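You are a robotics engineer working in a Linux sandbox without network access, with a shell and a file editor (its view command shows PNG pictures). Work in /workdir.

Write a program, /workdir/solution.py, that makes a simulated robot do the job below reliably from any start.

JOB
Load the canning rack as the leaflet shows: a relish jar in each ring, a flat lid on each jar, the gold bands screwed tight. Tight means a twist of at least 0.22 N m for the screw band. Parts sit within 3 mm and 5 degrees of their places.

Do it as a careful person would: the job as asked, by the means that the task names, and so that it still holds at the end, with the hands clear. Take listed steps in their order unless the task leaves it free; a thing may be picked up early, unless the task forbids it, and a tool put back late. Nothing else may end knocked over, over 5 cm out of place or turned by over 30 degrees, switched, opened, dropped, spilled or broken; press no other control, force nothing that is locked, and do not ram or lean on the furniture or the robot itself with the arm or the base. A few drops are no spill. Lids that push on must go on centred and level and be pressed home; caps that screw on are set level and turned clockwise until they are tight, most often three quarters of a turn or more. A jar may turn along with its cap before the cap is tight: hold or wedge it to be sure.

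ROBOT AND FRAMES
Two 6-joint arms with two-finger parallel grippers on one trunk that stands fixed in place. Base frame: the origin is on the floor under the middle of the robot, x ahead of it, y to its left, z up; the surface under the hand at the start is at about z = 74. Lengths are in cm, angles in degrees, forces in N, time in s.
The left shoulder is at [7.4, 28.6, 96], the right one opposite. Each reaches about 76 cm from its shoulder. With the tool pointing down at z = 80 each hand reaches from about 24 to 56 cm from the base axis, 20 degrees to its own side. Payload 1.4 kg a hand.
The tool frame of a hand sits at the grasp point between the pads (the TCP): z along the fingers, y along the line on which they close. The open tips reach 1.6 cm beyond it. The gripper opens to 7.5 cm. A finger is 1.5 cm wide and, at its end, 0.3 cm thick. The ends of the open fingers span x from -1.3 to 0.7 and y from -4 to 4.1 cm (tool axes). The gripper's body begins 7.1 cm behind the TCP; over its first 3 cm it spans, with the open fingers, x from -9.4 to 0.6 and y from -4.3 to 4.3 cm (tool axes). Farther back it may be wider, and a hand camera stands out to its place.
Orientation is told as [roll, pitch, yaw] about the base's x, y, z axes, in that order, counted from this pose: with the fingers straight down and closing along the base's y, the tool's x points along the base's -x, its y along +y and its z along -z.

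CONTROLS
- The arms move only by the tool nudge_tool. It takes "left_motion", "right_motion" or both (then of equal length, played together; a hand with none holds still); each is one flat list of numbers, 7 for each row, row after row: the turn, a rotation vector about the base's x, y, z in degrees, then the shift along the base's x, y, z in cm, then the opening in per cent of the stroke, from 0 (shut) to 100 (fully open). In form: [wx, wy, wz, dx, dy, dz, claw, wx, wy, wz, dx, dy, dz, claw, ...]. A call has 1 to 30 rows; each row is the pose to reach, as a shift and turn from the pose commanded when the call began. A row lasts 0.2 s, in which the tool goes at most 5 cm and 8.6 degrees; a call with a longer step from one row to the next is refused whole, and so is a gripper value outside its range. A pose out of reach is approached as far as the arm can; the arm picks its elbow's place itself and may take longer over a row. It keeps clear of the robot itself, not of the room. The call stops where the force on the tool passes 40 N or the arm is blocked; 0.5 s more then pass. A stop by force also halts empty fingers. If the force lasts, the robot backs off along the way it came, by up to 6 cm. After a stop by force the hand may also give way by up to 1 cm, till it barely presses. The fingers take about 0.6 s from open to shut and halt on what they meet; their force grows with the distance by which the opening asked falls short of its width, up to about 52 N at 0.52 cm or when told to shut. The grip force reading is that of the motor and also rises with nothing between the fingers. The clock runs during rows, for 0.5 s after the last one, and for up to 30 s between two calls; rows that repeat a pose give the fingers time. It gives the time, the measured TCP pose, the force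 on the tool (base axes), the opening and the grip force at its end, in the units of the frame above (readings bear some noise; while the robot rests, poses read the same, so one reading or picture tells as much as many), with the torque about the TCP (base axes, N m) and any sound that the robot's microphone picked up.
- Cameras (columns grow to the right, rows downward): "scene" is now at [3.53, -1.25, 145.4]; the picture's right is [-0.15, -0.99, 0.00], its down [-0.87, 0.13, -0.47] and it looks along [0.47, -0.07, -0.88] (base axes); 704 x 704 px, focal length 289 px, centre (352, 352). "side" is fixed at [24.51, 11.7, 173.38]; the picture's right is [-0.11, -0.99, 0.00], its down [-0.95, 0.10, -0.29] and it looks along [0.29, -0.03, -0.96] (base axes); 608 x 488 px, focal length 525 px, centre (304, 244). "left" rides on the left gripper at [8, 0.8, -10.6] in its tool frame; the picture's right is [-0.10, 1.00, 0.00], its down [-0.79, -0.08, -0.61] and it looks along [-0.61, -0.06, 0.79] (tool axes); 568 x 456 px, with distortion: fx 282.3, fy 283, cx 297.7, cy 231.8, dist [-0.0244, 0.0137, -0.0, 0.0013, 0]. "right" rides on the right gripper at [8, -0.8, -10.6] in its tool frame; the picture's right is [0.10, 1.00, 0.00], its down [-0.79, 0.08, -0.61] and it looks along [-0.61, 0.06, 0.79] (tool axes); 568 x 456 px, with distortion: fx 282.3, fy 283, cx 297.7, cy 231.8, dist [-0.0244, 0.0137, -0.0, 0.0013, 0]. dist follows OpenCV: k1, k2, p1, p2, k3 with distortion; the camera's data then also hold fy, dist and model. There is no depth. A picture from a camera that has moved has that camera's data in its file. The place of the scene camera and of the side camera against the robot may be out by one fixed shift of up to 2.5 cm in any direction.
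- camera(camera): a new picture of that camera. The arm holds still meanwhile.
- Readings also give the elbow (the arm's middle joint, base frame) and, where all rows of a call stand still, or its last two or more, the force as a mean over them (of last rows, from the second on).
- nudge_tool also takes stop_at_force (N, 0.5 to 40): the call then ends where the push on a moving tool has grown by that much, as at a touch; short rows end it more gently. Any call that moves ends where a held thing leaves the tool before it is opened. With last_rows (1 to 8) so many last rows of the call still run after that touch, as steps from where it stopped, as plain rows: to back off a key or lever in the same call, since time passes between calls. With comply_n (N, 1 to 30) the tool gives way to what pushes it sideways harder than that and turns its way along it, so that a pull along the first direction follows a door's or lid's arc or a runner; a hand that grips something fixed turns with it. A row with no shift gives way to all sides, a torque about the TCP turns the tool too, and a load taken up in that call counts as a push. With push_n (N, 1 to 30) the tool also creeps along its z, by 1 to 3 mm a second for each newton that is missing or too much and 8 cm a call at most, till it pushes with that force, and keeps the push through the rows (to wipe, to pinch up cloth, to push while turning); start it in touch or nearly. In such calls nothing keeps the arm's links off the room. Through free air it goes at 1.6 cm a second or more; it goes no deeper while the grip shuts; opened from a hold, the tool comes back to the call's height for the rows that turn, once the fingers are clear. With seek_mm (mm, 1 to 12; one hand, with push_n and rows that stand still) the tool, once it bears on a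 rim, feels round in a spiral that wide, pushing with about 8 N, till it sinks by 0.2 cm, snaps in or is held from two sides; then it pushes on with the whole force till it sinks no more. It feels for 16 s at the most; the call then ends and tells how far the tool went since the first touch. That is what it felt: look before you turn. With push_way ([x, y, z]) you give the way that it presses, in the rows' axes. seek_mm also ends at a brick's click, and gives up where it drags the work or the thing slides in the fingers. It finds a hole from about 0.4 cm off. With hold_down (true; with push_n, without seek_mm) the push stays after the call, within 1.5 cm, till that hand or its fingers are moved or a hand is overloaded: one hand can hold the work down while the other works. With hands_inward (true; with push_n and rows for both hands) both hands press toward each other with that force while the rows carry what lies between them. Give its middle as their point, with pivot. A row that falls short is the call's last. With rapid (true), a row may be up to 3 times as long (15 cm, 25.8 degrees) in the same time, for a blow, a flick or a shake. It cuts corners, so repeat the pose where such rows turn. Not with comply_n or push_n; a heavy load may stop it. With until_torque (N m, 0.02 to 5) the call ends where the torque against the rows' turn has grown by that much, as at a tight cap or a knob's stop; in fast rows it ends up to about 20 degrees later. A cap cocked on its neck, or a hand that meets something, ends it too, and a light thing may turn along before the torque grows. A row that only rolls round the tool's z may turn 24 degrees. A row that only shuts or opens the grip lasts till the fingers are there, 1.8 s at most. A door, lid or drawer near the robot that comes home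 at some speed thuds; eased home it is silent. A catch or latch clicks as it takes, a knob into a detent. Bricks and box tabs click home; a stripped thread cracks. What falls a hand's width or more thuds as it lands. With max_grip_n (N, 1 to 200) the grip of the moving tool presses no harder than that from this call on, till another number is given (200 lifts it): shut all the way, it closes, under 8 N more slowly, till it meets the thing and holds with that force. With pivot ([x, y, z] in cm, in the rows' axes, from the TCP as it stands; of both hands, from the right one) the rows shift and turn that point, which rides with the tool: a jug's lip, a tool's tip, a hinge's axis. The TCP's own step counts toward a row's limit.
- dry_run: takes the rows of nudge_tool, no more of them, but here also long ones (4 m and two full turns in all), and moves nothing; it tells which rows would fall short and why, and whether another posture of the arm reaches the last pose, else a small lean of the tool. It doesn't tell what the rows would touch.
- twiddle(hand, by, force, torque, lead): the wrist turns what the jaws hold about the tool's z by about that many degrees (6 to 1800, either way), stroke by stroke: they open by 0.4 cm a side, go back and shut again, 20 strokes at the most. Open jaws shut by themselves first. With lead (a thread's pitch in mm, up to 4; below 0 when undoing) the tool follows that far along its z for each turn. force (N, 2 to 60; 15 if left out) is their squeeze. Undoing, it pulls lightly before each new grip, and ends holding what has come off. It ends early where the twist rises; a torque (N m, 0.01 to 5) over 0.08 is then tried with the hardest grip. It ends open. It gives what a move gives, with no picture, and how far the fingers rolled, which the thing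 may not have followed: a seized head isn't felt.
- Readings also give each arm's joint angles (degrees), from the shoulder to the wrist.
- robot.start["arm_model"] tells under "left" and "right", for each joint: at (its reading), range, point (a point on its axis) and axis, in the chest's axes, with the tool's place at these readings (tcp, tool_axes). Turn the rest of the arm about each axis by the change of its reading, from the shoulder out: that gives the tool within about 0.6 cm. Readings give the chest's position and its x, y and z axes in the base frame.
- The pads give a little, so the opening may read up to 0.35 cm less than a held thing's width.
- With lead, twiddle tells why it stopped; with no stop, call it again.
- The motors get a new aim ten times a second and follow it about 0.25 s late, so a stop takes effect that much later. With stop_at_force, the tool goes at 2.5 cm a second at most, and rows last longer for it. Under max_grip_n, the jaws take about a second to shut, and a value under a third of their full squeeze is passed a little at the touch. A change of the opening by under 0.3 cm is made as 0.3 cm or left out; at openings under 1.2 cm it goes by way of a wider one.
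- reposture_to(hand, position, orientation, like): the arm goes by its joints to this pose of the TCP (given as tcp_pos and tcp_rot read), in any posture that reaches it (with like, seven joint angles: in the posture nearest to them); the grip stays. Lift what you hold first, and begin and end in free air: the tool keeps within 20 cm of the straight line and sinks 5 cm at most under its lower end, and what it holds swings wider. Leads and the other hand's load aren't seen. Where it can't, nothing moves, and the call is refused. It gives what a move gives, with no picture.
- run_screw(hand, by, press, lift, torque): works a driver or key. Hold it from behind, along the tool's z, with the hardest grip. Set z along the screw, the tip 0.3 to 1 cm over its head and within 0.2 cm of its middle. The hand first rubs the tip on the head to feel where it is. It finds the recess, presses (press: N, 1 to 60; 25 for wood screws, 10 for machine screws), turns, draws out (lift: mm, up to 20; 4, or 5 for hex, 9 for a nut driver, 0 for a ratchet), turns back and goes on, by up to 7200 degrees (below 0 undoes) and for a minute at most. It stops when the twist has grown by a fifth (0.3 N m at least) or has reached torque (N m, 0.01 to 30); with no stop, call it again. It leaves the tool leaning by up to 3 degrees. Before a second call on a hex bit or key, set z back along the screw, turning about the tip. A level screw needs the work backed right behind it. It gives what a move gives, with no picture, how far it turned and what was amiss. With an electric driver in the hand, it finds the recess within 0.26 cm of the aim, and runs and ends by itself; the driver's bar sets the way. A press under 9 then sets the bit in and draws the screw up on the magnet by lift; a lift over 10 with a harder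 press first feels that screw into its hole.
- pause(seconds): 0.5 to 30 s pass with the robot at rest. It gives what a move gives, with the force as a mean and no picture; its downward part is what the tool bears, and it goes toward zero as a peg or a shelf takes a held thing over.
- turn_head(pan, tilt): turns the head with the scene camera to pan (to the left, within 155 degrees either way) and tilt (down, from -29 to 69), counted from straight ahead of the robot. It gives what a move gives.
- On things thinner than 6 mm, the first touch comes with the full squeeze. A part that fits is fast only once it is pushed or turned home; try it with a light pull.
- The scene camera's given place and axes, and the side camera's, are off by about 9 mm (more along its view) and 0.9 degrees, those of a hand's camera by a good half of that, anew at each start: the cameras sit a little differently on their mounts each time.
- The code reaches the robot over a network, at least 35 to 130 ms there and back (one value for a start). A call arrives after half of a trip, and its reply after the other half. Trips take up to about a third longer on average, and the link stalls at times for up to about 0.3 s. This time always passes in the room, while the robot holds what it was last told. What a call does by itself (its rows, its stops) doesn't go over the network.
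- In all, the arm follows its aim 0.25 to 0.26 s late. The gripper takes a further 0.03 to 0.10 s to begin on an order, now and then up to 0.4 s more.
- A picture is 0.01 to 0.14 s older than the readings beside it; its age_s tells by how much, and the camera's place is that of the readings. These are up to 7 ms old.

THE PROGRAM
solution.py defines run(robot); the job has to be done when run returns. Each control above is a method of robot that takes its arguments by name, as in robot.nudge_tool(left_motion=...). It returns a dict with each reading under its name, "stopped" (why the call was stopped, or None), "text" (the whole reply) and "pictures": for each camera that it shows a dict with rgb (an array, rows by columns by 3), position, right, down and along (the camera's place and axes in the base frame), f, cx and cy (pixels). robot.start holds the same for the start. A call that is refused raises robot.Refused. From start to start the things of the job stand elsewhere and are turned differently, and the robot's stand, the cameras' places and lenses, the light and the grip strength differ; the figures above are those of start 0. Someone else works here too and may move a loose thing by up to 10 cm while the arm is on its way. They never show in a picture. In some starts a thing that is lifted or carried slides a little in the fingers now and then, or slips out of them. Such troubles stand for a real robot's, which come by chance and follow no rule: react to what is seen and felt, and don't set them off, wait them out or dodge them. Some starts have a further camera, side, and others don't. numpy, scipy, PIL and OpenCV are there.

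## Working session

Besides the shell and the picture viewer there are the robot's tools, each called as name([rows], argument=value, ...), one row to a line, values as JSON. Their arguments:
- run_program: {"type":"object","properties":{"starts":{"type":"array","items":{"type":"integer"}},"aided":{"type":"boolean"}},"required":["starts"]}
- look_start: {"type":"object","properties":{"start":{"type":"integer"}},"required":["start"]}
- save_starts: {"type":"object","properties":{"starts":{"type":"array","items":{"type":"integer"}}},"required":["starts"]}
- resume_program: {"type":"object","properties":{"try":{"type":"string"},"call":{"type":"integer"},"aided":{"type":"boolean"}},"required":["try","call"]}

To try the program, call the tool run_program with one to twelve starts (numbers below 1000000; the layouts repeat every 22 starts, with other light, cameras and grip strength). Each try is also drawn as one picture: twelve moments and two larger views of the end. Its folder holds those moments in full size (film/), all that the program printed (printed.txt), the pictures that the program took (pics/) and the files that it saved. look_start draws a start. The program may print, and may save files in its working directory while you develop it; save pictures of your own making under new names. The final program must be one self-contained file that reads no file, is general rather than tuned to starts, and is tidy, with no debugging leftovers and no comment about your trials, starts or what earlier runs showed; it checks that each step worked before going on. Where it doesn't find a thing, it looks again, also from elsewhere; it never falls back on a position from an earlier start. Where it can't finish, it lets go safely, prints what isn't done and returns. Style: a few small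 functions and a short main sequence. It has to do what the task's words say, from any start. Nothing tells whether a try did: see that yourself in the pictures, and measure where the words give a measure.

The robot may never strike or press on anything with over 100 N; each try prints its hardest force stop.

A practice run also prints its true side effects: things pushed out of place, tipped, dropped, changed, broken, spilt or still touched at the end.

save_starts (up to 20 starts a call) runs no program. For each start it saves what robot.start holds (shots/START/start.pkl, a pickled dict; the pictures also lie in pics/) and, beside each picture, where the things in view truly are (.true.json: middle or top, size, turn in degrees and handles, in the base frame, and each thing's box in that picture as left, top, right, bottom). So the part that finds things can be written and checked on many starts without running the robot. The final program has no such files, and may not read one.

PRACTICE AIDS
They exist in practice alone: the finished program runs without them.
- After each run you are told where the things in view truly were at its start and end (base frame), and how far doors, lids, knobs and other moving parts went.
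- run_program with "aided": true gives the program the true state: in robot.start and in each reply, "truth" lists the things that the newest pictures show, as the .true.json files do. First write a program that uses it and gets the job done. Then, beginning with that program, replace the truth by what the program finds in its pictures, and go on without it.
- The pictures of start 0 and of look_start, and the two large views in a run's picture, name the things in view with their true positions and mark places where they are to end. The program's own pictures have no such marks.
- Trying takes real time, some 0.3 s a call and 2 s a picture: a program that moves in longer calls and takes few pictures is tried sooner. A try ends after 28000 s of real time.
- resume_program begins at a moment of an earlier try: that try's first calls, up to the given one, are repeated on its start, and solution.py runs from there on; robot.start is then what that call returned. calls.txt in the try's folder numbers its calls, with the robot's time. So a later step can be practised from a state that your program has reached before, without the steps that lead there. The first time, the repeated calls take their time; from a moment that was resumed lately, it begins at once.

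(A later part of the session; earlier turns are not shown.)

```bash
cd /workdir; cat src/d_arm.py src/e_bench.py
```

```text
# ---------------------------------------------------------------- the arms

class Trouble(Exception):
    """A step did not go as planned."""


def chain(corners, gap):
    """Points at most gap apart along a polyline."""
    corners = np.array(corners, float)
    return np.vstack([np.linspace(a, b, int(np.linalg.norm(b - a) / gap) + 1, endpoint=False)
                      for a, b in zip(corners, corners[1:])] + [corners[-1:]])


@functools.lru_cache
def hand_balls(claw):
    """Balls (x, y, z, radius) in the tool's frame that outline the hand."""
    x, z = chain([(0.7, -6.6), (0.65, 1.5), (-0.4, 1.5), (-1.5, 0), (-3, -2), (-4.3, -3.3), (-8.6, -5), (-8.6, -6.6)], 1).T
    inner = np.full_like(x, claw * 0.0375)
    fingers = [np.c_[x, side * y, z, 0 * x] for side in (1, -1) for y in (inner, inner + np.interp(z, [-6, 1.5], [2, 0.3]))]
    body = chain([(x, y, -7.8, 0.7) for x, y in ((-0.1, 3.6), (-8.7, 3.6), (-8.7, -3.6), (-0.1, -3.6), (-0.1, 3.6))], 1.5)
    wrist = chain([(-4.4, 0, -10.5, 3), (-4.4, 0, -16.6, 4), (-4.4, 0, -24, 4)], 3)
    return np.vstack([*fingers, body, wrist, chain([(-1.5, 0, -12.2, 0.9), (7, 0, -11.8, 0.9)], 1.5), [(8.8, 0, -11.7, 1.9)]])


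class Arm:
    """One arm, addressed in true poses: its readings are corrected by a model fitted to its camera's views."""

    def __init__(self, robot, name):
        self.robot, self.name, self.side = robot, name, SIDE[name]
        self.shoulder = np.array([6.0, 30 * self.side, 96])
        self.error, self.mount = np.zeros(17), np.array(MOUNT[name][0])
        self.claw, self.load, self.sightings = 100, None, []
        self.take(robot.start)
        self.begin()

    def begin(self):
        """Starts afresh from where the hand is."""
        self.sent, self.aimed, self.goal = self.read, self.read, self.pose
        self.trim, self.drag, self.press = np.zeros(6), np.zeros(6), 0

    def take(self, reply):
        axes = Rotation.from_euler("xyz", reply[self.name + "_tcp_rot"], degrees=True).as_matrix() @ DOWN
        self.read = np.array(reply[self.name + "_tcp_pos"]), axes
        self.width = reply[self.name + "_grip_width"]
        self.twist = reply[self.name + "_moment"][2]
        self.reply = reply

    @property
    def pose(self):
        return self.to_true(*self.read)

    def bearing(self, point):
        return np.degrees(np.arctan2(point[..., 1] - self.shoulder[1], point[..., 0] - self.shoulder[0]))

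    def to_true(self, point, axes):
        joints, _ = inverse(self.side, point, axes)
        (plain,), (plain_axes,) = forward(self.side, joints)
        (true,), (true_axes,) = forward(self.side, joints, self.error)
        return true + point - plain, true_axes @ plain_axes.T @ axes

    def to_read(self, point, axes):
        read, read_axes = point, axes
        for _ in range(4):
            true, true_axes = self.to_true(read, read_axes)
            read, read_axes = read + point - true, axes @ true_axes.T @ read_axes
        return read, read_axes

    def lead(self, point, axes):
        """The pose to command so that the soft, rubbing joints get to this read pose and press down as asked."""
        joints, before = inverse(self.side, point, axes)[0], inverse(self.side, *self.aimed)[0]
        self.aimed, self.drag = (point, axes), np.clip(self.drag + (joints - before) / EPS, -1, 1)
        points, turned = forward(self.side, joints + np.vstack([np.zeros(6), np.eye(6) * 0.01]))
        torques = self.press * (points[0, 2] - points[1:, 2]) / 100 / np.radians(0.01)
        (bent,), (bent_axes,) = forward(self.side, joints + np.degrees(torques / STIFFNESS) + FRICTION * self.drag)
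        return point + bent - points[0], bent_axes @ turned[0].T @ axes

    def look(self):
        view = View(self.robot.camera(camera=self.name)["pictures"][self.name])
        axes = view.axes @ rot(MOUNT[self.name][1]).T
        view.read = view.point - axes @ MOUNT[self.name][0], axes
        return self.locate(view)

    def locate(self, view):
        view.tool = point, axes = self.to_true(*view.read)
        view.point = point + axes @ self.mount
        view.axes = axes @ rot(self.error[14:]) @ rot(MOUNT[self.name][1])
        return view

    def find_mount(self, views):
        """Places the camera on the hand from where the open fingertips appear."""
        view = self.locate(views[0])
        rays = view.rays(finger_apexes(np.max([v.rgb[..., 0] for v in views], axis=0))) @ view.tool[1]
        rays /= np.linalg.norm(rays[:, ::2], axis=1, keepdims=True)
        self.mount = APEX * [1, 0, 1] - rays.mean(0) * 2 * APEX[1] / (rays[1, 1] - rays[0, 1])

    def send(self, poses, **options):
        """Plays read poses as rows."""
        for first in range(0, len(poses), 30):
            point, axes = self.sent
            rows = [[*rotvec(a @ axes.T), *(p - point), self.claw] for p, a in poses[first:first + 30]]
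            self.take(self.robot.nudge_tool(**{self.name + "_motion": np.ravel(rows).tolist()}, **options))
            self.sent = poses[first + len(rows) - 1]
            short = "out of reach" in self.reply["text"] and np.linalg.norm(self.read[0] - self.sent[0]) > 2.5
            if self.reply["stopped"] or short:
                self.begin()
                raise Trouble(f"the {self.name} arm stopped: {self.reply['stopped'] or 'out of reach'}")

    def follow(self, path, speed=10, rest=1, press=0):
        """An eased move through true poses at about speed cm/s."""
        self.goal, self.press = path[-1], press - (JAR_WEIGHT if self.load and self.load[0] == "jar" else 0)
        path = [self.aimed] + [(p + self.trim[:3], rot(self.trim[3:]) @ a) for p, a in itertools.starmap(self.to_read, path)]
        points, turns = np.array([p for p, _ in path]), Rotation.from_matrix([a for _, a in path])
        times = np.maximum(np.linalg.norm(np.diff(points, axis=0), axis=1) / speed, (turns[1:] * turns[:-1].inv()).magnitude() / 0.68)
        times = np.r_[0, np.cumsum(times + 1e-4)]
        steps = np.minimum(np.arange(1, 400) / 3, 1)
        count = np.searchsorted([np.minimum(steps[:n], steps[:n][::-1]).sum() for n in range(400)], times[-1] / 0.2)
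        shares = np.cumsum(np.minimum(steps[:count], steps[:count][::-1]))
        moments = np.r_[shares / shares[-1], [1] * rest] * times[-1]
        rows = np.array([np.interp(moments, times, column) for column in points.T]).T
        turns = Slerp(times, turns)(moments).as_matrix()
        outward = (rows - self.shoulder) / np.linalg.norm(rows - self.shoulder, axis=1, keepdims=True)
        rows += outward * np.minimum(inverse(self.side, rows, turns)[1] - 0.25, 0)[:, None]
        self.send([self.lead(*pose) for pose in zip(rows, turns)])

    def move(self, point, axes=None, **options):
        self.follow([(point, self.goal[1] if axes is None else axes)], **options)

    def rise(self, height, **options):
        self.move(self.goal[0] + UP * height, **options)

    def relax(self):
        """Stops pushing toward a goal that the hand has not reached."""
        self.trim = np.zeros(6)
        self.move(*self.pose)

    def hop(self):
        """Goes up in one step, which also frees a hand that has come too near the robot's ledge."""
        self.send([(self.sent[0] + UP * 4, self.sent[1])] * 3)
        self.aimed, self.goal = self.sent, self.pose

    def jaws(self, claw, force=200):
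        self.claw = claw
        self.send([self.sent] * (2 if claw else 5), max_grip_n=force)

    def settle(self, within=0.06):
        """Takes out what friction and load leave between the goal and the readings."""
        target, target_axes = self.to_read(*self.goal)
        for _ in range(4):
            miss = np.r_[target - self.read[0], rotvec(target_axes @ self.read[1].T)]
            if np.linalg.norm(miss[:3]) < within and np.linalg.norm(miss[3:]) < 10 * within:
                break
            if np.linalg.norm(self.trim[:3] + miss[:3]) > 3:
                raise Trouble(f"something holds the {self.name} hand back")
            self.trim += GAIN * miss
            self.send([self.lead(self.aimed[0] + GAIN * miss[:3], rot(GAIN * miss[3:]) @ self.aimed[1])] * 2)

    def reaches(self, points, axes):
        """How many cm the arm has to spare at these poses, also from the robot's ledge and the other, parked, hand."""
        joints, _ = inverse(self.side, points, axes)
        plain, plain_axes = forward(self.side, joints)
        true, true_axes = forward(self.side, joints, self.error)
        points, axes, balls = points + plain - true, plain_axes @ true_axes.transpose(0, 2, 1) @ axes, hand_balls(90)
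        joints, slack = inverse(self.side, points, axes)
        ledge = ((points[:, None] + balls[:, :3] @ axes.transpose(0, 2, 1))[..., ::2] - LEDGE).max(2) - balls[:, 3]
        other = span(points - 10 * axes[..., 2], PARK * [1, -self.side, 1]) - 17
        return np.min([slack - 0.3, (LIMITS - abs(joints[:, 2:])).min(1) / 4, 1.5 * ledge.min(1), other], axis=0)


def calibrate(arms, centre):
    """Fits the errors of the arms to their sightings of the rack; returns its centre, its turn and each misfit."""
    def misfits(values):
        rows = []
        for arm, error in zip(arms, values[3:].reshape(-1, 17) * ERROR_SCALE):
            reads, read_axes, places, frames = map(np.array, zip(*arm.sightings))
            points, axes = forward(arm.side, inverse(arm.side, reads, read_axes)[0], error)
            racks = axes @ rot(error[14:]) @ rot(MOUNT[arm.name][1]) @ frames.transpose(0, 2, 1)
            middles = points + axes @ arm.mount - np.einsum("nij,nj->ni", racks, places)
            turns = rotvec(spin(-values[2]) @ racks)
            rows.append(np.c_[(middles - [*values[:2], PLATE]) / 0.08, turns / 0.2])
        return np.vstack(rows)

    _, axes, _, frame = arms[0].sightings[0]
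    start = np.r_[centre[:2], heading_of(axes @ rot(MOUNT[arms[0].name][1]) @ frame.T), np.zeros(17 * len(arms))]
    values = least_squares(lambda v: np.r_[misfits(v).ravel(), v[3:]], start, loss="soft_l1", f_scale=2).x
    for arm, error in zip(arms, values[3:].reshape(-1, 17) * ERROR_SCALE):
        arm.error = error
        arm.goal = arm.to_true(*arm.aimed)
    return np.array([*values[:2], PLATE]), values[2], np.linalg.norm(misfits(values), axis=1)


# ---------------------------------------------------------------- what stands where

def depth_in_hull(points):
    """For each cell of the table, how far it lies inside the hull of the points; below zero outside."""
    hull = np.zeros(CELLS.shape[:2], np.uint8)
    cv2.fillConvexPoly(hull, cv2.convexHull(np.round(points - CELLS[0, 0])[:, 1::-1].astype(np.int32)), 1)
    return distance_transform_edt(hull) - distance_transform_edt(hull == 0)


class Bench:
    """The rack, how far each ring has got (0 empty to 4 tight), the loose parts and the room for the hands."""

    def __init__(self, view, centre, yaw=0.0):
        self.centre, self.yaw, self.home = centre, yaw, (centre, yaw)
        self.held, self.focus = [0, 0, 0, 0], None
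        self.loose = {kind: [] for kind in KINDS}
        self.pegs, self.ghosts, self.seen = [], [], list(centre + circle(12) * 9)
        self.wood, self.paper, self.standing = read_table(view, centre)
        self.map_room()

    def ring(self, index):
        return self.centre + spin(self.yaw + 90 * index) @ RING

    def handle(self, end):
        return self.centre + spin(self.yaw + end) @ [11.25, 0, 0]

    def moved(self, centre, yaw):
        other = copy.copy(self)
        other.centre, other.yaw = centre, yaw
        return other

    def about(self):
        return sum(self.loose.values(), self.pegs)

    def wanted(self, kind):
        return sum(stage <= KINDS.index(kind) for stage in self.held)

    def sight(self, view):
        """Takes the rack's pose from a hand's picture, if that shows enough of the plate."""
        seen = sight_rack(view, self.centre, self.yaw)
        if seen:
            frame = view.axes @ seen[1].T
            self.centre, self.yaw = view.point - frame @ seen[0], heading_of(frame)
        return seen

    def map_room(self):
        """For each cell, how much free table lies round it, and how much room a hand has above it."""
        self.seen += self.about()
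        wood, robot = list(CELLS[self.wood]), [(x, y, 0) for x in (0, 32) for y in (42, -42)]
        self.table = np.minimum(depth_in_hull(self.seen + wood), distance_transform_edt(~self.paper) - 20 * self.paper)
        self.room = np.minimum(np.maximum(depth_in_hull(wood + robot) - 1.2, 5.3 + depth_in_hull(self.seen + robot)),
                               distance_transform_edt(~self.standing))

    def posts(self, skip=None):
        """Upright cylinders (x, y, radius, top) around all that stands about, but for the part at skip."""
        parts = [(*foot[:2], SIZE[kind][0], foot[2] + SIZE[kind][1]) for kind in KINDS for foot in self.loose[kind]]
        parts += [(*self.ring(i)[:2], 2.95, PLATE + 7.7 + 0.15 * stage) for i, stage in enumerate(self.held) if stage]
        parts = [part for part in parts if skip is None or np.hypot(*(skip[:2] - part[:2])) > 2]
        handles = [self.handle(end) + spin(self.yaw) @ (0, y, 0) for end in (0, 180) for y in (-1.8, -0.6, 0.6, 1.8)]
        return np.array(parts + [(*self.centre[:2], 11, PLATE + 0.2)]
                        + [(*self.ring(i)[:2], 3.5, PLATE + 2.9) for i in range(4)]
                        + [(*point[:2], 0.7, PLATE + 4.5) for point in handles]
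                        + [(*peg[:2], *size) for peg in self.pegs + self.loose["lid"] if peg[2] > PEG - 1
                           for size in ((5, TABLE + 1.3), (1.5, PEG))])

    def gaps(self, points, axes, balls, skip=None):
        """For each pose and ball: its distance beside and above each post, and its distance to the room's bounds."""
        centres = points[:, None] + balls[:, :3] @ np.swapaxes(axes, -1, -2)
        x, y, radius, top = self.posts(skip).T
        beside = np.hypot(centres[..., :1] - x, centres[..., 1:2] - y) - radius
        room = map_coordinates(self.room, np.moveaxis(centres - CELLS[0, 0], -1, 0)[:2], order=1)
        return beside, centres[..., 2:] - top, np.minimum(room, np.where(balls[:, 3], centres[..., 2] - TABLE, 9))

    def clearance(self, points, axes, claw, skip=None):
        """How far the hand stays from everything at each pose."""
        balls = hand_balls(claw)
        beside, above, room = self.gaps(points, axes, balls, skip)
        gap = np.where((beside > 0) & (above > 0), np.hypot(beside, above), np.maximum(beside, above)).min(-1)
        return (np.minimum(gap, room) - balls[:, 3]).min(1)

    def nearest_free(self, arm, point, axes):
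        """The place nearest to point, on its level, that the hand can take with these axes."""
        points = grid(point, 36, 1.5)
        points = points[arm.reaches(points, np.broadcast_to(axes, (len(points), 3, 3))) > 1.5]
        for place in points[np.argsort(np.linalg.norm(points - point, axis=1))]:
            if self.clearance(place[None], axes, 100)[0] > 1.2:
                return place
        raise Trouble("no room for the hand")


def travel(arm, bench, point, axes, **options):
    """Takes the hand to a pose: up, across no higher than needed to clear everything, and down."""
    start, start_axes = arm.goal
    headings = [arm.bearing(p) + wrap(heading_of(a @ DOWN) - arm.bearing(p)) for p, a in (arm.goal, (point, axes))]
    shares = np.linspace(0, 1, int(max(np.linalg.norm(point - start) / 1.5, abs(headings[1] - headings[0]) / 8)) + 2)
    leans = Rotation.from_matrix([spin(-headings[0]) @ start_axes, spin(-headings[1]) @ axes])
    turns = spin(np.interp(shares, [0, 1], headings)) @ Slerp([0, 1], leans)(shares).as_matrix()
    points = start + np.outer(shares, point - start)
    balls = hand_balls(arm.claw or 80)
    if arm.load:
        kind, foot, plan = arm.load
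        balls = np.vstack([balls, np.c_[foot + circle(12) * SIZE[kind][0] @ aim(0, plan.pitch), np.zeros(12)]])
    beside, above, _ = bench.gaps(points, turns, balls)
    ledge = (points[:, None] + balls[:, :3] @ turns.transpose(0, 2, 1))[..., ::2] - LEDGE
    beside, above = np.dstack([beside, ledge[..., 0]]), np.dstack([above, ledge[..., 1]])
    lifts = np.where(beside < balls[:, 3:] + 1.5, balls[:, 3:] + 2.2 - above, 0).max((1, 2))
    apart = np.maximum(abs(np.subtract.outer(*[np.arange(len(shares))] * 2)) - 1, 0)
    points[:, 2] = np.maximum(points[:, 2], np.where(lifts > 0, points[:, 2] + lifts - 1.5 * apart, 0).max(1))
    arm.trim = np.zeros(6)
    arm.follow([*zip(points, turns), (point, axes)], **{"speed": 10 if arm.load else 18, **options})
```

```bash
cd /workdir; cat src/g_skills.py
```

```text
# ---------------------------------------------------------------- looking about

FIELD = grid(np.array([45.0, 10, 0]), 70, 0.45)


class Head:
    """The scene camera; its place is put right once the rack's is known."""

    def __init__(self, robot):
        self.robot, self.error = robot, np.zeros(3)

    def look(self):
        view = View(self.robot.camera(camera="scene")["pictures"]["scene"])
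        view.point = view.point + self.error
        return view

    def find_rack(self):
        for pan, tilt in ((0, 60), (25, 55), (-25, 55), (0, 45)):
            self.robot.turn_head(pan=pan, tilt=tilt)
            view = self.look()
            for centre in spot(view, "rack", FIELD[::3] + UP * PLATE, 1):
                return view, centre
        raise Trouble("the rack is not to be seen")


def park(arm, bench, aside=False):
    point, axes = (PARK - [0, 19, 0], aim(-90 * arm.side, 10)) if aside else (PARK, aim(0, 10))
    if span(arm.goal[0], point * [1, arm.side, 1]) > 3:
        travel(arm, bench, point * [1, arm.side, 1], axes)


def look_down(arm, bench, point, heading, pitch=20, height=19):
    """A picture of a point from a hand above it; from the side, if the point lies close to the robot's ledge."""
    heading = np.copysign(85, arm.bearing(point)) if point[0] < 29 and abs(heading) < 70 else heading
    axes = aim(heading, pitch)
    camera = point + spin(heading) @ [-height * np.tan(np.radians(pitch + 14)), 0, height]
    travel(arm, bench, bench.nearest_free(arm, camera - axes @ arm.mount, axes), axes, rest=3)
    return arm.look()


def learn_arms(arms, bench):
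    """Lets each hand view the rack from several sides and fits the arms to that; returns the rack's pose."""
    views = []
    for arm in arms:
        own, arm.sightings = [], []
        for swing, pitch, height in ((55, 15, 21), (0, 5, 25), (0, 35, 17), (-55, 15, 21), (-65, 45, 15)):
            own.append(look_down(arm, bench, bench.centre, arm.bearing(bench.centre) + swing * arm.side, pitch, height))
            seen = bench.sight(own[-1])
            if seen:
                arm.sightings.append((*own[-1].read, *seen))
                views.append((own[-1], seen))
        park(arm, bench)
        arm.find_mount(own)
    if min(len(arm.sightings) for arm in arms) < 3:
        raise Trouble("the hands do not see the rack")
    centre, yaw, misfits = calibrate(arms, bench.centre)
    if misfits.max() > 8:
        raise Trouble("the rack has moved")
    for view, seen in views:
        view.point, view.axes = centre + spin(yaw) @ seen[0], spin(yaw) @ seen[1]
    return centre, max((yaw, yaw + 90), key=lambda turn: sum(handle_marks(view, centre, turn) for view, _ in views))


def note_parts(view, bench, cells):
    """Brings the list of loose parts up to date from a picture; returns those that it shows."""
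    free = map_coordinates(bench.table, (cells - CELLS[0, 0]).T[:2], order=0) > -8
    for peg in bench.pegs:
        free |= span(cells, peg) < 13.5
    cells = cells[free & (span(cells, bench.centre) > 11)] * [1, 1, 0]
    blank(view, bench.centre, 11, 0)
    for ring in np.flatnonzero(bench.held):
        blank(view, bench.ring(ring), 3.5, 8.5)
    found = {}
    for kind, levels in (("band", [TABLE]), ("jar", [TABLE]), ("lid", [PEG, TABLE])):
        found[kind] = spot(view, kind, np.vstack([cells + UP * level for level in levels]), bench.wanted(kind))
        unseen = [foot for foot in bench.loose[kind] if all(span(foot, other) > 4.5 for other in found[kind])]
        bench.loose[kind] = (found[kind] + sorted(unseen, key=view.shows))[:bench.wanted(kind)]
    bench.map_room()
    return found


def survey(head, arms, bench, kind):
    """Looks for the loose parts from the head, then with a hand out of its view, then from the hands."""
    for aside in (None, *arms):
        for arm in arms:
            park(arm, bench, arm is aside)
        note_parts(head.look(), bench, FIELD[np.all([span(FIELD, ghost) > 3 for ghost in bench.ghosts + [FIELD[0]]], axis=0)])
        if len(bench.loose[kind]) == bench.wanted(kind):
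            break
    points = sorted(CELLS[::15, ::15][bench.table[::15, ::15] > 2], key=lambda point: span(point, bench.centre))
    for point in bench.pegs[:kind == "lid"] + points[:12]:
        if not bench.loose[kind]:
            arm, other = sorted(arms, key=lambda arm: span(point, arm.shoulder))
            park(other, bench)
            note_parts(look_down(arm, bench, point, arm.bearing(point), 15, 24), bench, grid(point, 20, 0.3))
    if not bench.loose[kind]:
        bench.ghosts = []
        raise Trouble(f"no loose {kind} is to be seen")


def refit(view, kind, guess, radius, doubt=0.25):
    foot, score = fit(view, kind, guess, radius, doubt)
    if score < SHARP[kind]:
        raise Trouble(f"the {kind} is not where it should be")
    return foot


# ---------------------------------------------------------------- picking up and putting down

def stand_off(plan, foot):
    axes = aim(plan.heading, plan.pitch)
    return hand_at(foot, plan.grip, axes) - axes[:, 2] * STAND_OFF, axes


def approach(plan, foot):
    """From standing off, moves the open jaws round a part."""
    axes = aim(plan.heading, plan.pitch)
    plan.arm.follow([stand_off(plan, foot), (hand_at(foot, plan.grip, axes), axes)], speed=4, rest=2)
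    plan.arm.settle()


def grasp(plan, foot):
    approach(plan, foot)
    shut(plan.arm, plan.grip)


def shut(arm, grip):
    arm.jaws(0, grip.force)
    if abs(arm.width - grip.width) > 0.4:
        raise Trouble(f"the {arm.name} hand has no proper hold (width {arm.width} cm)")


def let_go(arm, claw):
    arm.jaws(claw)
    arm.load = None
    arm.move(arm.goal[0] - arm.goal[1][:, 2] * STAND_OFF, speed=6, rest=3)


def find_again(bench, kind, foot, plan):
    """Looks at a loose part from close by; returns where it stands now, or None if it has gone."""
    arm = plan.arm
    arm.jaws(plan.grip.claw)
    found = note_parts(look_down(arm, bench, foot, plan.heading), bench, grid(foot, 16, 0.3))[kind]
    bench.loose[kind] = [other for other in bench.loose[kind] if other is not foot]
    for other in found:
        if span(other, foot) < 4.5:
            return other
    bench.ghosts.append(foot)


def pick_up(bench, kind, foot, plan):
    arm = plan.arm
    travel(arm, bench, *stand_off(plan, foot), rest=2)
    arm.settle(0.15)
    bench.loose[kind] = [other for other in bench.loose[kind] if other is not foot]
    view = arm.look()
    foot = foot if hidden(view.point, foot) else refit(view, kind, foot, 1.5)
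    grasp(plan, foot)
    point, axes = arm.goal
    arm.load = kind, (foot - point) @ axes, plan
    if kind == "lid" and foot[2] > PEG - 0.6:
        bench.pegs.append(foot)
    point = point + UP * 1.5 - axes[:, 2] * [1, 1, 0] * (kind == "jar")
    arm.follow([(point, axes), (np.maximum(point, [LEDGE[0] + 6, -np.inf, 0]), axes)], speed=5)


def set_down(arm, bench):
    """Stands what the hand holds on a free part of the table."""
    kind, held, plan = arm.load
    foot, heading = free_spot(bench, kind, plan)
    axes = aim(heading, plan.pitch)
    travel(arm, bench, foot + UP * 1.5 - axes @ held, axes)
    arm.settle(0.2)
    arm.rise(-1.6, speed=3, rest=2)
    let_go(arm, plan.grip.claw)
    bench.loose[kind].append(foot)


def find_load(arm, view):
    """Notes where the load sits in the hand, for it may have slid down between the fingers."""
    kind, held, plan = arm.load
    point, axes = view.tool
    guesses = point + axes @ held - np.outer(np.arange(0, SIZE[kind][1] / 3, 0.4), UP)
    guess, _ = max((fit(view, kind, guess, 0.5) for guess in guesses), key=lambda found: found[1])
    arm.load = kind, (refit(view, kind, guess, 0.3) - point) @ axes, plan


def bring_over(arm, bench, ring, plan):
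    """Holds the load over its ring and looks at both; returns where the load's foot is to go."""
    (kind, held, _), axes = arm.load, aim(plan.heading, plan.pitch)
    travel(arm, bench, bench.ring(ring) + UP * (SEAT[kind] + hover(kind, plan.pitch)) - axes @ held, axes, rest=2)
    arm.settle(0.15)
    view, before = arm.look(), bench.ring(ring)
    find_load(arm, view)
    if not bench.sight(view) and kind == "jar" or span(bench.ring(ring), before) > 2.5:
        raise Trouble("the rack is not where it should be")
    foot = bench.ring(ring)
    if kind != "jar":
        under = KINDS[KINDS.index(kind) - 1]
        foot[:2] = refit(view, under, foot + UP * SEAT[under], 1.5, 0.1)[:2]
    return foot + UP * SEAT[kind]


def lower(arm, foot, gap):
    """Lowers the load till it is exactly over foot, with a gap left."""
    point, axes = foot - arm.goal[1] @ arm.load[1], arm.goal[1]
    corner = max(gap, min(arm.goal[0][2] - point[2], 4))
    arm.follow([(point + UP * corner, axes), (point + UP * gap, axes)], speed=5, rest=2)
    arm.settle(0.04)


def line_up(arm, foot, gap):
    """Brings a lid or band close over its jar and lines the two up by sight; returns where its foot is to go."""
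    seat = UP * SEAT[arm.load[0]]
    for _ in range(4):
        lower(arm, foot, gap)
        view = arm.look()
        find_load(arm, view)
        foot = refit(view, "body", foot - seat, 0.8) + seat
        if span(foot, view.tool[0] + view.tool[1] @ arm.load[1]) < 0.12:
            break
    return foot


def lag(arm):
    return arm.pose[0][2] - arm.goal[0][2]


def seat_jar(arm, bench, ring, plan):
    for _ in range(3):
        lower(arm, bring_over(arm, bench, ring, plan), 3.7)
        arm.rise(-3.8, speed=3, rest=2)
        if lag(arm) < 0.8:
            return let_go(arm, BODY.claw)
    raise Trouble("the jar does not go into its ring")


def swing(arm, foot, grip, pitch, start, end, **options):
    """Turns the hand about the upright axis through foot."""
    headings = np.linspace(start, end, int(abs(end - start) / 6) + 2)
    arm.follow([(hand_at(foot, grip, axes), axes) for axes in aim(headings, pitch)], **options)


def seat_lid(arm, bench, ring, plan):
    """Lays the lid on its jar and, while it lies off centre, nudges it home between the fingers."""
    foot = line_up(arm, bring_over(arm, bench, ring, plan), 1.2)
    arm.move(foot + UP * 0.75 - arm.goal[1] @ arm.load[1], speed=2, rest=2)
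    let_go(arm, RIM.claw)
    headings = np.array(stroke(arm, bench, foot, plan.pitch) or [plan.heading])
    for _ in range(4):
        view = arm.look()
        foot = refit(view, "body", foot - UP * SEAT["lid"], 0.8) + UP * SEAT["lid"]
        offset = refit(view, "lid", foot, 1.3, 0.1) - foot
        if np.linalg.norm(offset[:2]) < 0.3:
            return
        plan = plan._replace(grip=RIM, heading=headings[np.argmax(abs(aim(headings, 0)[..., 1] @ offset))])
        travel(arm, bench, *stand_off(plan, foot))
        approach(plan, foot)
        arm.jaws(RIM.width / 0.075)
        let_go(arm, RIM.claw)


def start_band(arm, foot):
    """Lowers the band over the lid and the jar's neck; returns where its foot is to go."""
    for shift in (0, 0.15, -0.15):
        foot = line_up(arm, foot, 2.1)
        axes = arm.goal[1]
        arm.move(foot + spin(heading_of(axes)) @ [-shift, 0, 0.5] - axes @ arm.load[1], speed=2, rest=2, press=4)
        if lag(arm) < 0.4:
            return foot
    raise Trouble("the band does not go over the neck of its jar")


def seat_band(arm, bench, ring, plan):
    """Sets the band on its jar and runs it down the thread, stroke by stroke."""
    start, end = plan.heading, stroke(arm, bench, bench.ring(ring) + UP * SEAT["band"], plan.pitch)[-1]
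    foot = start_band(arm, bring_over(arm, bench, ring, plan))
    grip, arm.load = BAND._replace(pad=arm.load[1], height=0), None
    for turned in np.arange(0, 600, start - end):
        level = foot + UP * max(0.5 - turned / 900, 0)
        if turned:
            arm.jaws(BAND.claw)
            grip = BAND
            swing(arm, level, grip, plan.pitch, end, start, speed=15)
            arm.settle(0.1)
            shut(arm, grip)
        arm.move(hand_at(level, grip, arm.goal[1]), speed=2, press=5)
        swing(arm, level, grip, plan.pitch, start, end, speed=15, press=5)
        arm.move(arm.goal[0])
    let_go(arm, BAND.claw)
    refit(arm.look(), "band", foot, 0.8)


def load_next(head, arms, bench):
    """Takes the next part to its place on the rack, or nearer if it is out of easy reach."""
    kind = KINDS[min(bench.held)]
    if not bench.loose[kind]:
        survey(head, arms, bench, kind)
    reaches = [min(span(bench.ring(ring), arm.shoulder) for arm in arms) for ring in range(4)]
    if bench.held == [1, 1, 1, 1] and max(reaches) > 58 and span(bench.centre, bench.home[0]) < 3:
        return slide_rack(arms, bench, *place_to_tighten(arms, bench, np.argmax(reaches)))
    index, plan, ring = next_move(arms, bench, kind)
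    arm = plan.arm
    park(arms[arms[0] is arm], bench)
    foot = find_again(bench, kind, bench.loose[kind][index], plan)
    if foot is None:
        return
    plan, seat = plan_for(arm, bench, kind, foot, ring)
    pick_up(bench, kind, foot, plan)
    if seat is None:
        return set_down(arm, bench)
    bench.focus = ring
    {"jar": seat_jar, "lid": seat_lid, "band": seat_band}[kind](arm, bench, ring, seat)
    bench.held[ring], bench.focus = bench.held[ring] + 1, None


# ---------------------------------------------------------------- tightening

def take_hold(bench, ring, plan, height):
    """Looks at a ring's band from above, then grips its jar or the band."""
    arm = plan.arm
    arm.jaws(plan.grip.claw)
    top = bench.ring(ring) + UP * SEAT["band"]
    foot = refit(look_down(arm, bench, top, plan.heading, 30, 13), "band", top, 2) - UP * (SEAT["band"] - height)
    travel(arm, bench, *stand_off(plan, foot), rest=2)
    arm.settle(0.15)
    grasp(plan, foot)
    return foot


def tighten(bench, ring, hold, turn):
    """One hand holds the jar, gently enough to let it slip before the thread strips; the other turns the band."""
    take_hold(bench, ring, hold, 0)
    start, end = turn.heading + TWEAK, turn.heading - TWEAK
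    foot, firm = take_hold(bench, ring, turn._replace(heading=start), SEAT["band"]), 0
    for _ in range(45):
        before = turn.arm.twist
        swing(turn.arm, foot, TURN, turn.pitch, start, end, speed=2, rest=3)
        firm += turn.arm.twist - before > 0.35
        if firm == 2:
            break
        turn.arm.jaws(TURN.claw)
        swing(turn.arm, foot, TURN, turn.pitch, end, start, speed=4)
        shut(turn.arm, TURN)
    for plan in (turn, hold):
        let_go(plan.arm, plan.grip.claw)
    for plan in (turn, hold):
        park(plan.arm, bench)
    if firm < 2:
        raise Trouble("the band does not get tight")


def view_rack(arm, bench):
    """A picture of the rack from above, from which its pose is taken."""
    for swing in (0, 45, -45, 90):
        view = look_down(arm, bench, bench.centre, arm.bearing(bench.centre) + swing * arm.side, 12, 26)
        if bench.sight(view):
            return view
    raise Trouble("the rack is not where it should be")


def slide_rack(arms, bench, centre, yaw):
    """Slides the rack over the table by a handle, in as many holds as that takes."""
    for _ in range(6):
        if span(centre, bench.centre) < 1.5 and abs(wrap(yaw - bench.yaw)) < 6:
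            return
        plan, end, route = way_to_slide(arms, route_to(bench, centre, yaw))
        arm, facing = plan.arm, plan.heading - bench.yaw
        park(arms[arms[0] is arm], bench)
        arm.jaws(HANDLE.claw)
        view_rack(arm, bench)
        plan = plan._replace(heading=bench.yaw + facing)
        travel(arm, bench, *stand_off(plan, bench.handle(end)))
        arm.settle(0.2)
        grasp(plan, bench.handle(end))
        turns = [aim(stop.yaw + facing, plan.pitch) for stop in route]
        try:
            arm.follow([(hand_at(stop.handle(end), HANDLE, axes), axes) for stop, axes in zip(route, turns)][1:], speed=3, rest=2)
            arm.settle(0.6)
        finally:
            point, axes = arm.pose
            bench.yaw += wrap(heading_of(axes) - facing - bench.yaw)
            bench.centre = bench.centre + (point + axes @ HANDLE.pad - bench.handle(end)) * [1, 1, 0]
        arm.relax()
        let_go(arm, HANDLE.claw)
        view_rack(arm, bench)
        park(arm, bench)


def tighten_next(arms, bench):
    """Tightens the band that the hands get at best; if they get at none, slides the rack to where they do."""
    ways = {ring: way_to_tighten(arms, bench, ring) for ring in range(4) if bench.held[ring] == 3}
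    ring = min(ways, key=lambda ring: ways[ring][0].cost)
    if ways[ring][0].cost > 10:
        farthest = max(ways, key=lambda ring: sum(span(bench.ring(ring), arm.shoulder) for arm in arms))
        return slide_rack(arms, bench, *place_to_tighten(arms, bench, farthest))
    park(ways[ring][1].arm, bench)
    tighten(bench, ring, *ways[ring])
    bench.held[ring] = 4


# ---------------------------------------------------------------- the job

def prepare(head, arms):
    """Clears the view, finds the rack and learns the errors of the arms and the head."""
    for arm in arms:
        arm.move(PARK * [1, arm.side, 1], aim(0, 10), speed=18)
    centre, yaw = learn_arms(arms, Bench(*head.find_rack()))
    view, seen = head.find_rack()
    if span(centre, seen) > 7:
        raise Trouble("the rack has moved")
    head.error = centre - seen
    view.point += head.error
    return Bench(view, centre, yaw)


def centre_jar(arms, bench, ring, foot):
    """Grips a closed jar by its band and shifts it, by sight, to the middle of its ring."""
    plan = cheapest(ways_to_hold(arms, bench, foot, [BAND]).values())
    arm = plan.arm
    park(arms[arms[0] is arm], bench)
    take_hold(bench, ring, plan, SEAT["band"])
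    for _ in range(4):
        view = arm.look()
        if not bench.sight(view):
            break
        offset = (refit(view, "body", bench.ring(ring), 0.6, 0.05) - bench.ring(ring)) * [1, 1, 0]
        if np.linalg.norm(offset) < 0.08:
            break
        arm.goal = view.tool[0] - offset, arm.goal[1]
        arm.settle(0.04)
    let_go(arm, BAND.claw)


def nearest_arm(arms, bench):
    """The arm that is nearer to the rack, with the other one parked."""
    arm, other = sorted(arms, key=lambda arm: span(bench.centre, arm.shoulder))
    park(other, bench)
    return arm


def centre_jars(arms, bench):
    """Sees to it that each jar stands in the middle of its ring."""
    for _ in range(3):
        view = view_rack(nearest_arm(arms, bench), bench)
        places = [bench.ring(ring) + UP * SEAT["band"] for ring in range(4)]
        astray = [ring for ring in range(4) if span(refit(view, "band", places[ring], 0.6, 0.03), places[ring]) > 0.19]
        if not astray:
            return
        for ring in astray:
            centre_jar(arms, bench, ring, places[ring])


def read_ring(arm, bench, ring):
    """How many of jar, lid and band a ring holds, seen from above."""
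    foot = bench.ring(ring)
    view = look_down(arm, bench, foot + UP * SEAT["lid"], arm.bearing(foot), 15, 16)
    shown = [likeness(view, kind, grid(foot + UP * SEAT[kind], 0.8, 0.2)).max() > SHOWN[kind] for kind in KINDS]
    return max((stage + 1 for stage in range(3) if shown[stage]), default=0)


def recover(head, arms, bench):
    """After trouble: puts down what is held, takes the hands away and sees how things stand."""
    for arm in sorted(arms, key=lambda arm: -arm.pose[0][2]):
        arm.relax()
        if arm.load and arm.width > 4:
            arm.hop()
            set_down(arm, bench)
        elif span(arm.goal[0], PARK * [1, arm.side, 1]) > 3:
            arm.jaws(min(arm.width / 0.075 + 25, 94))
            arm.load = None
            arm.hop()
        park(arm, bench)
    arm = nearest_arm(arms, bench)
    view_rack(arm, bench)
    if bench.focus is not None:
        bench.held[bench.focus], bench.focus = read_ring(arm, bench, bench.focus), None
    if min(bench.held) < 3:
        survey(head, arms, bench, KINDS[min(bench.held)])


def work(head, arms, bench):
    """Does what is left of the job."""
    for _ in range(30):
        if min(bench.held) < 3:
            load_next(head, arms, bench)
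        elif min(bench.held) < 4:
            tighten_next(arms, bench)
    if min(bench.held) < 4:
        raise Trouble("the work makes no headway")
    home, bench.home = bench.home, None
    if home and (span(home[0], bench.centre) > 3 or abs(wrap(home[1] - bench.yaw)) > 15):
        slide_rack(arms, bench, *home)
    centre_jars(arms, bench)
    for arm in arms:
        park(arm, bench)


def run(robot):
    head, arms, bench = Head(robot), [Arm(robot, name) for name in SIDE], None
    for _ in range(12):
        try:
            if bench:
                recover(head, arms, bench)
            bench = bench or prepare(head, arms)
            return work(head, arms, bench)
        except (Trouble, robot.Refused) as trouble:
            print(trouble)
```

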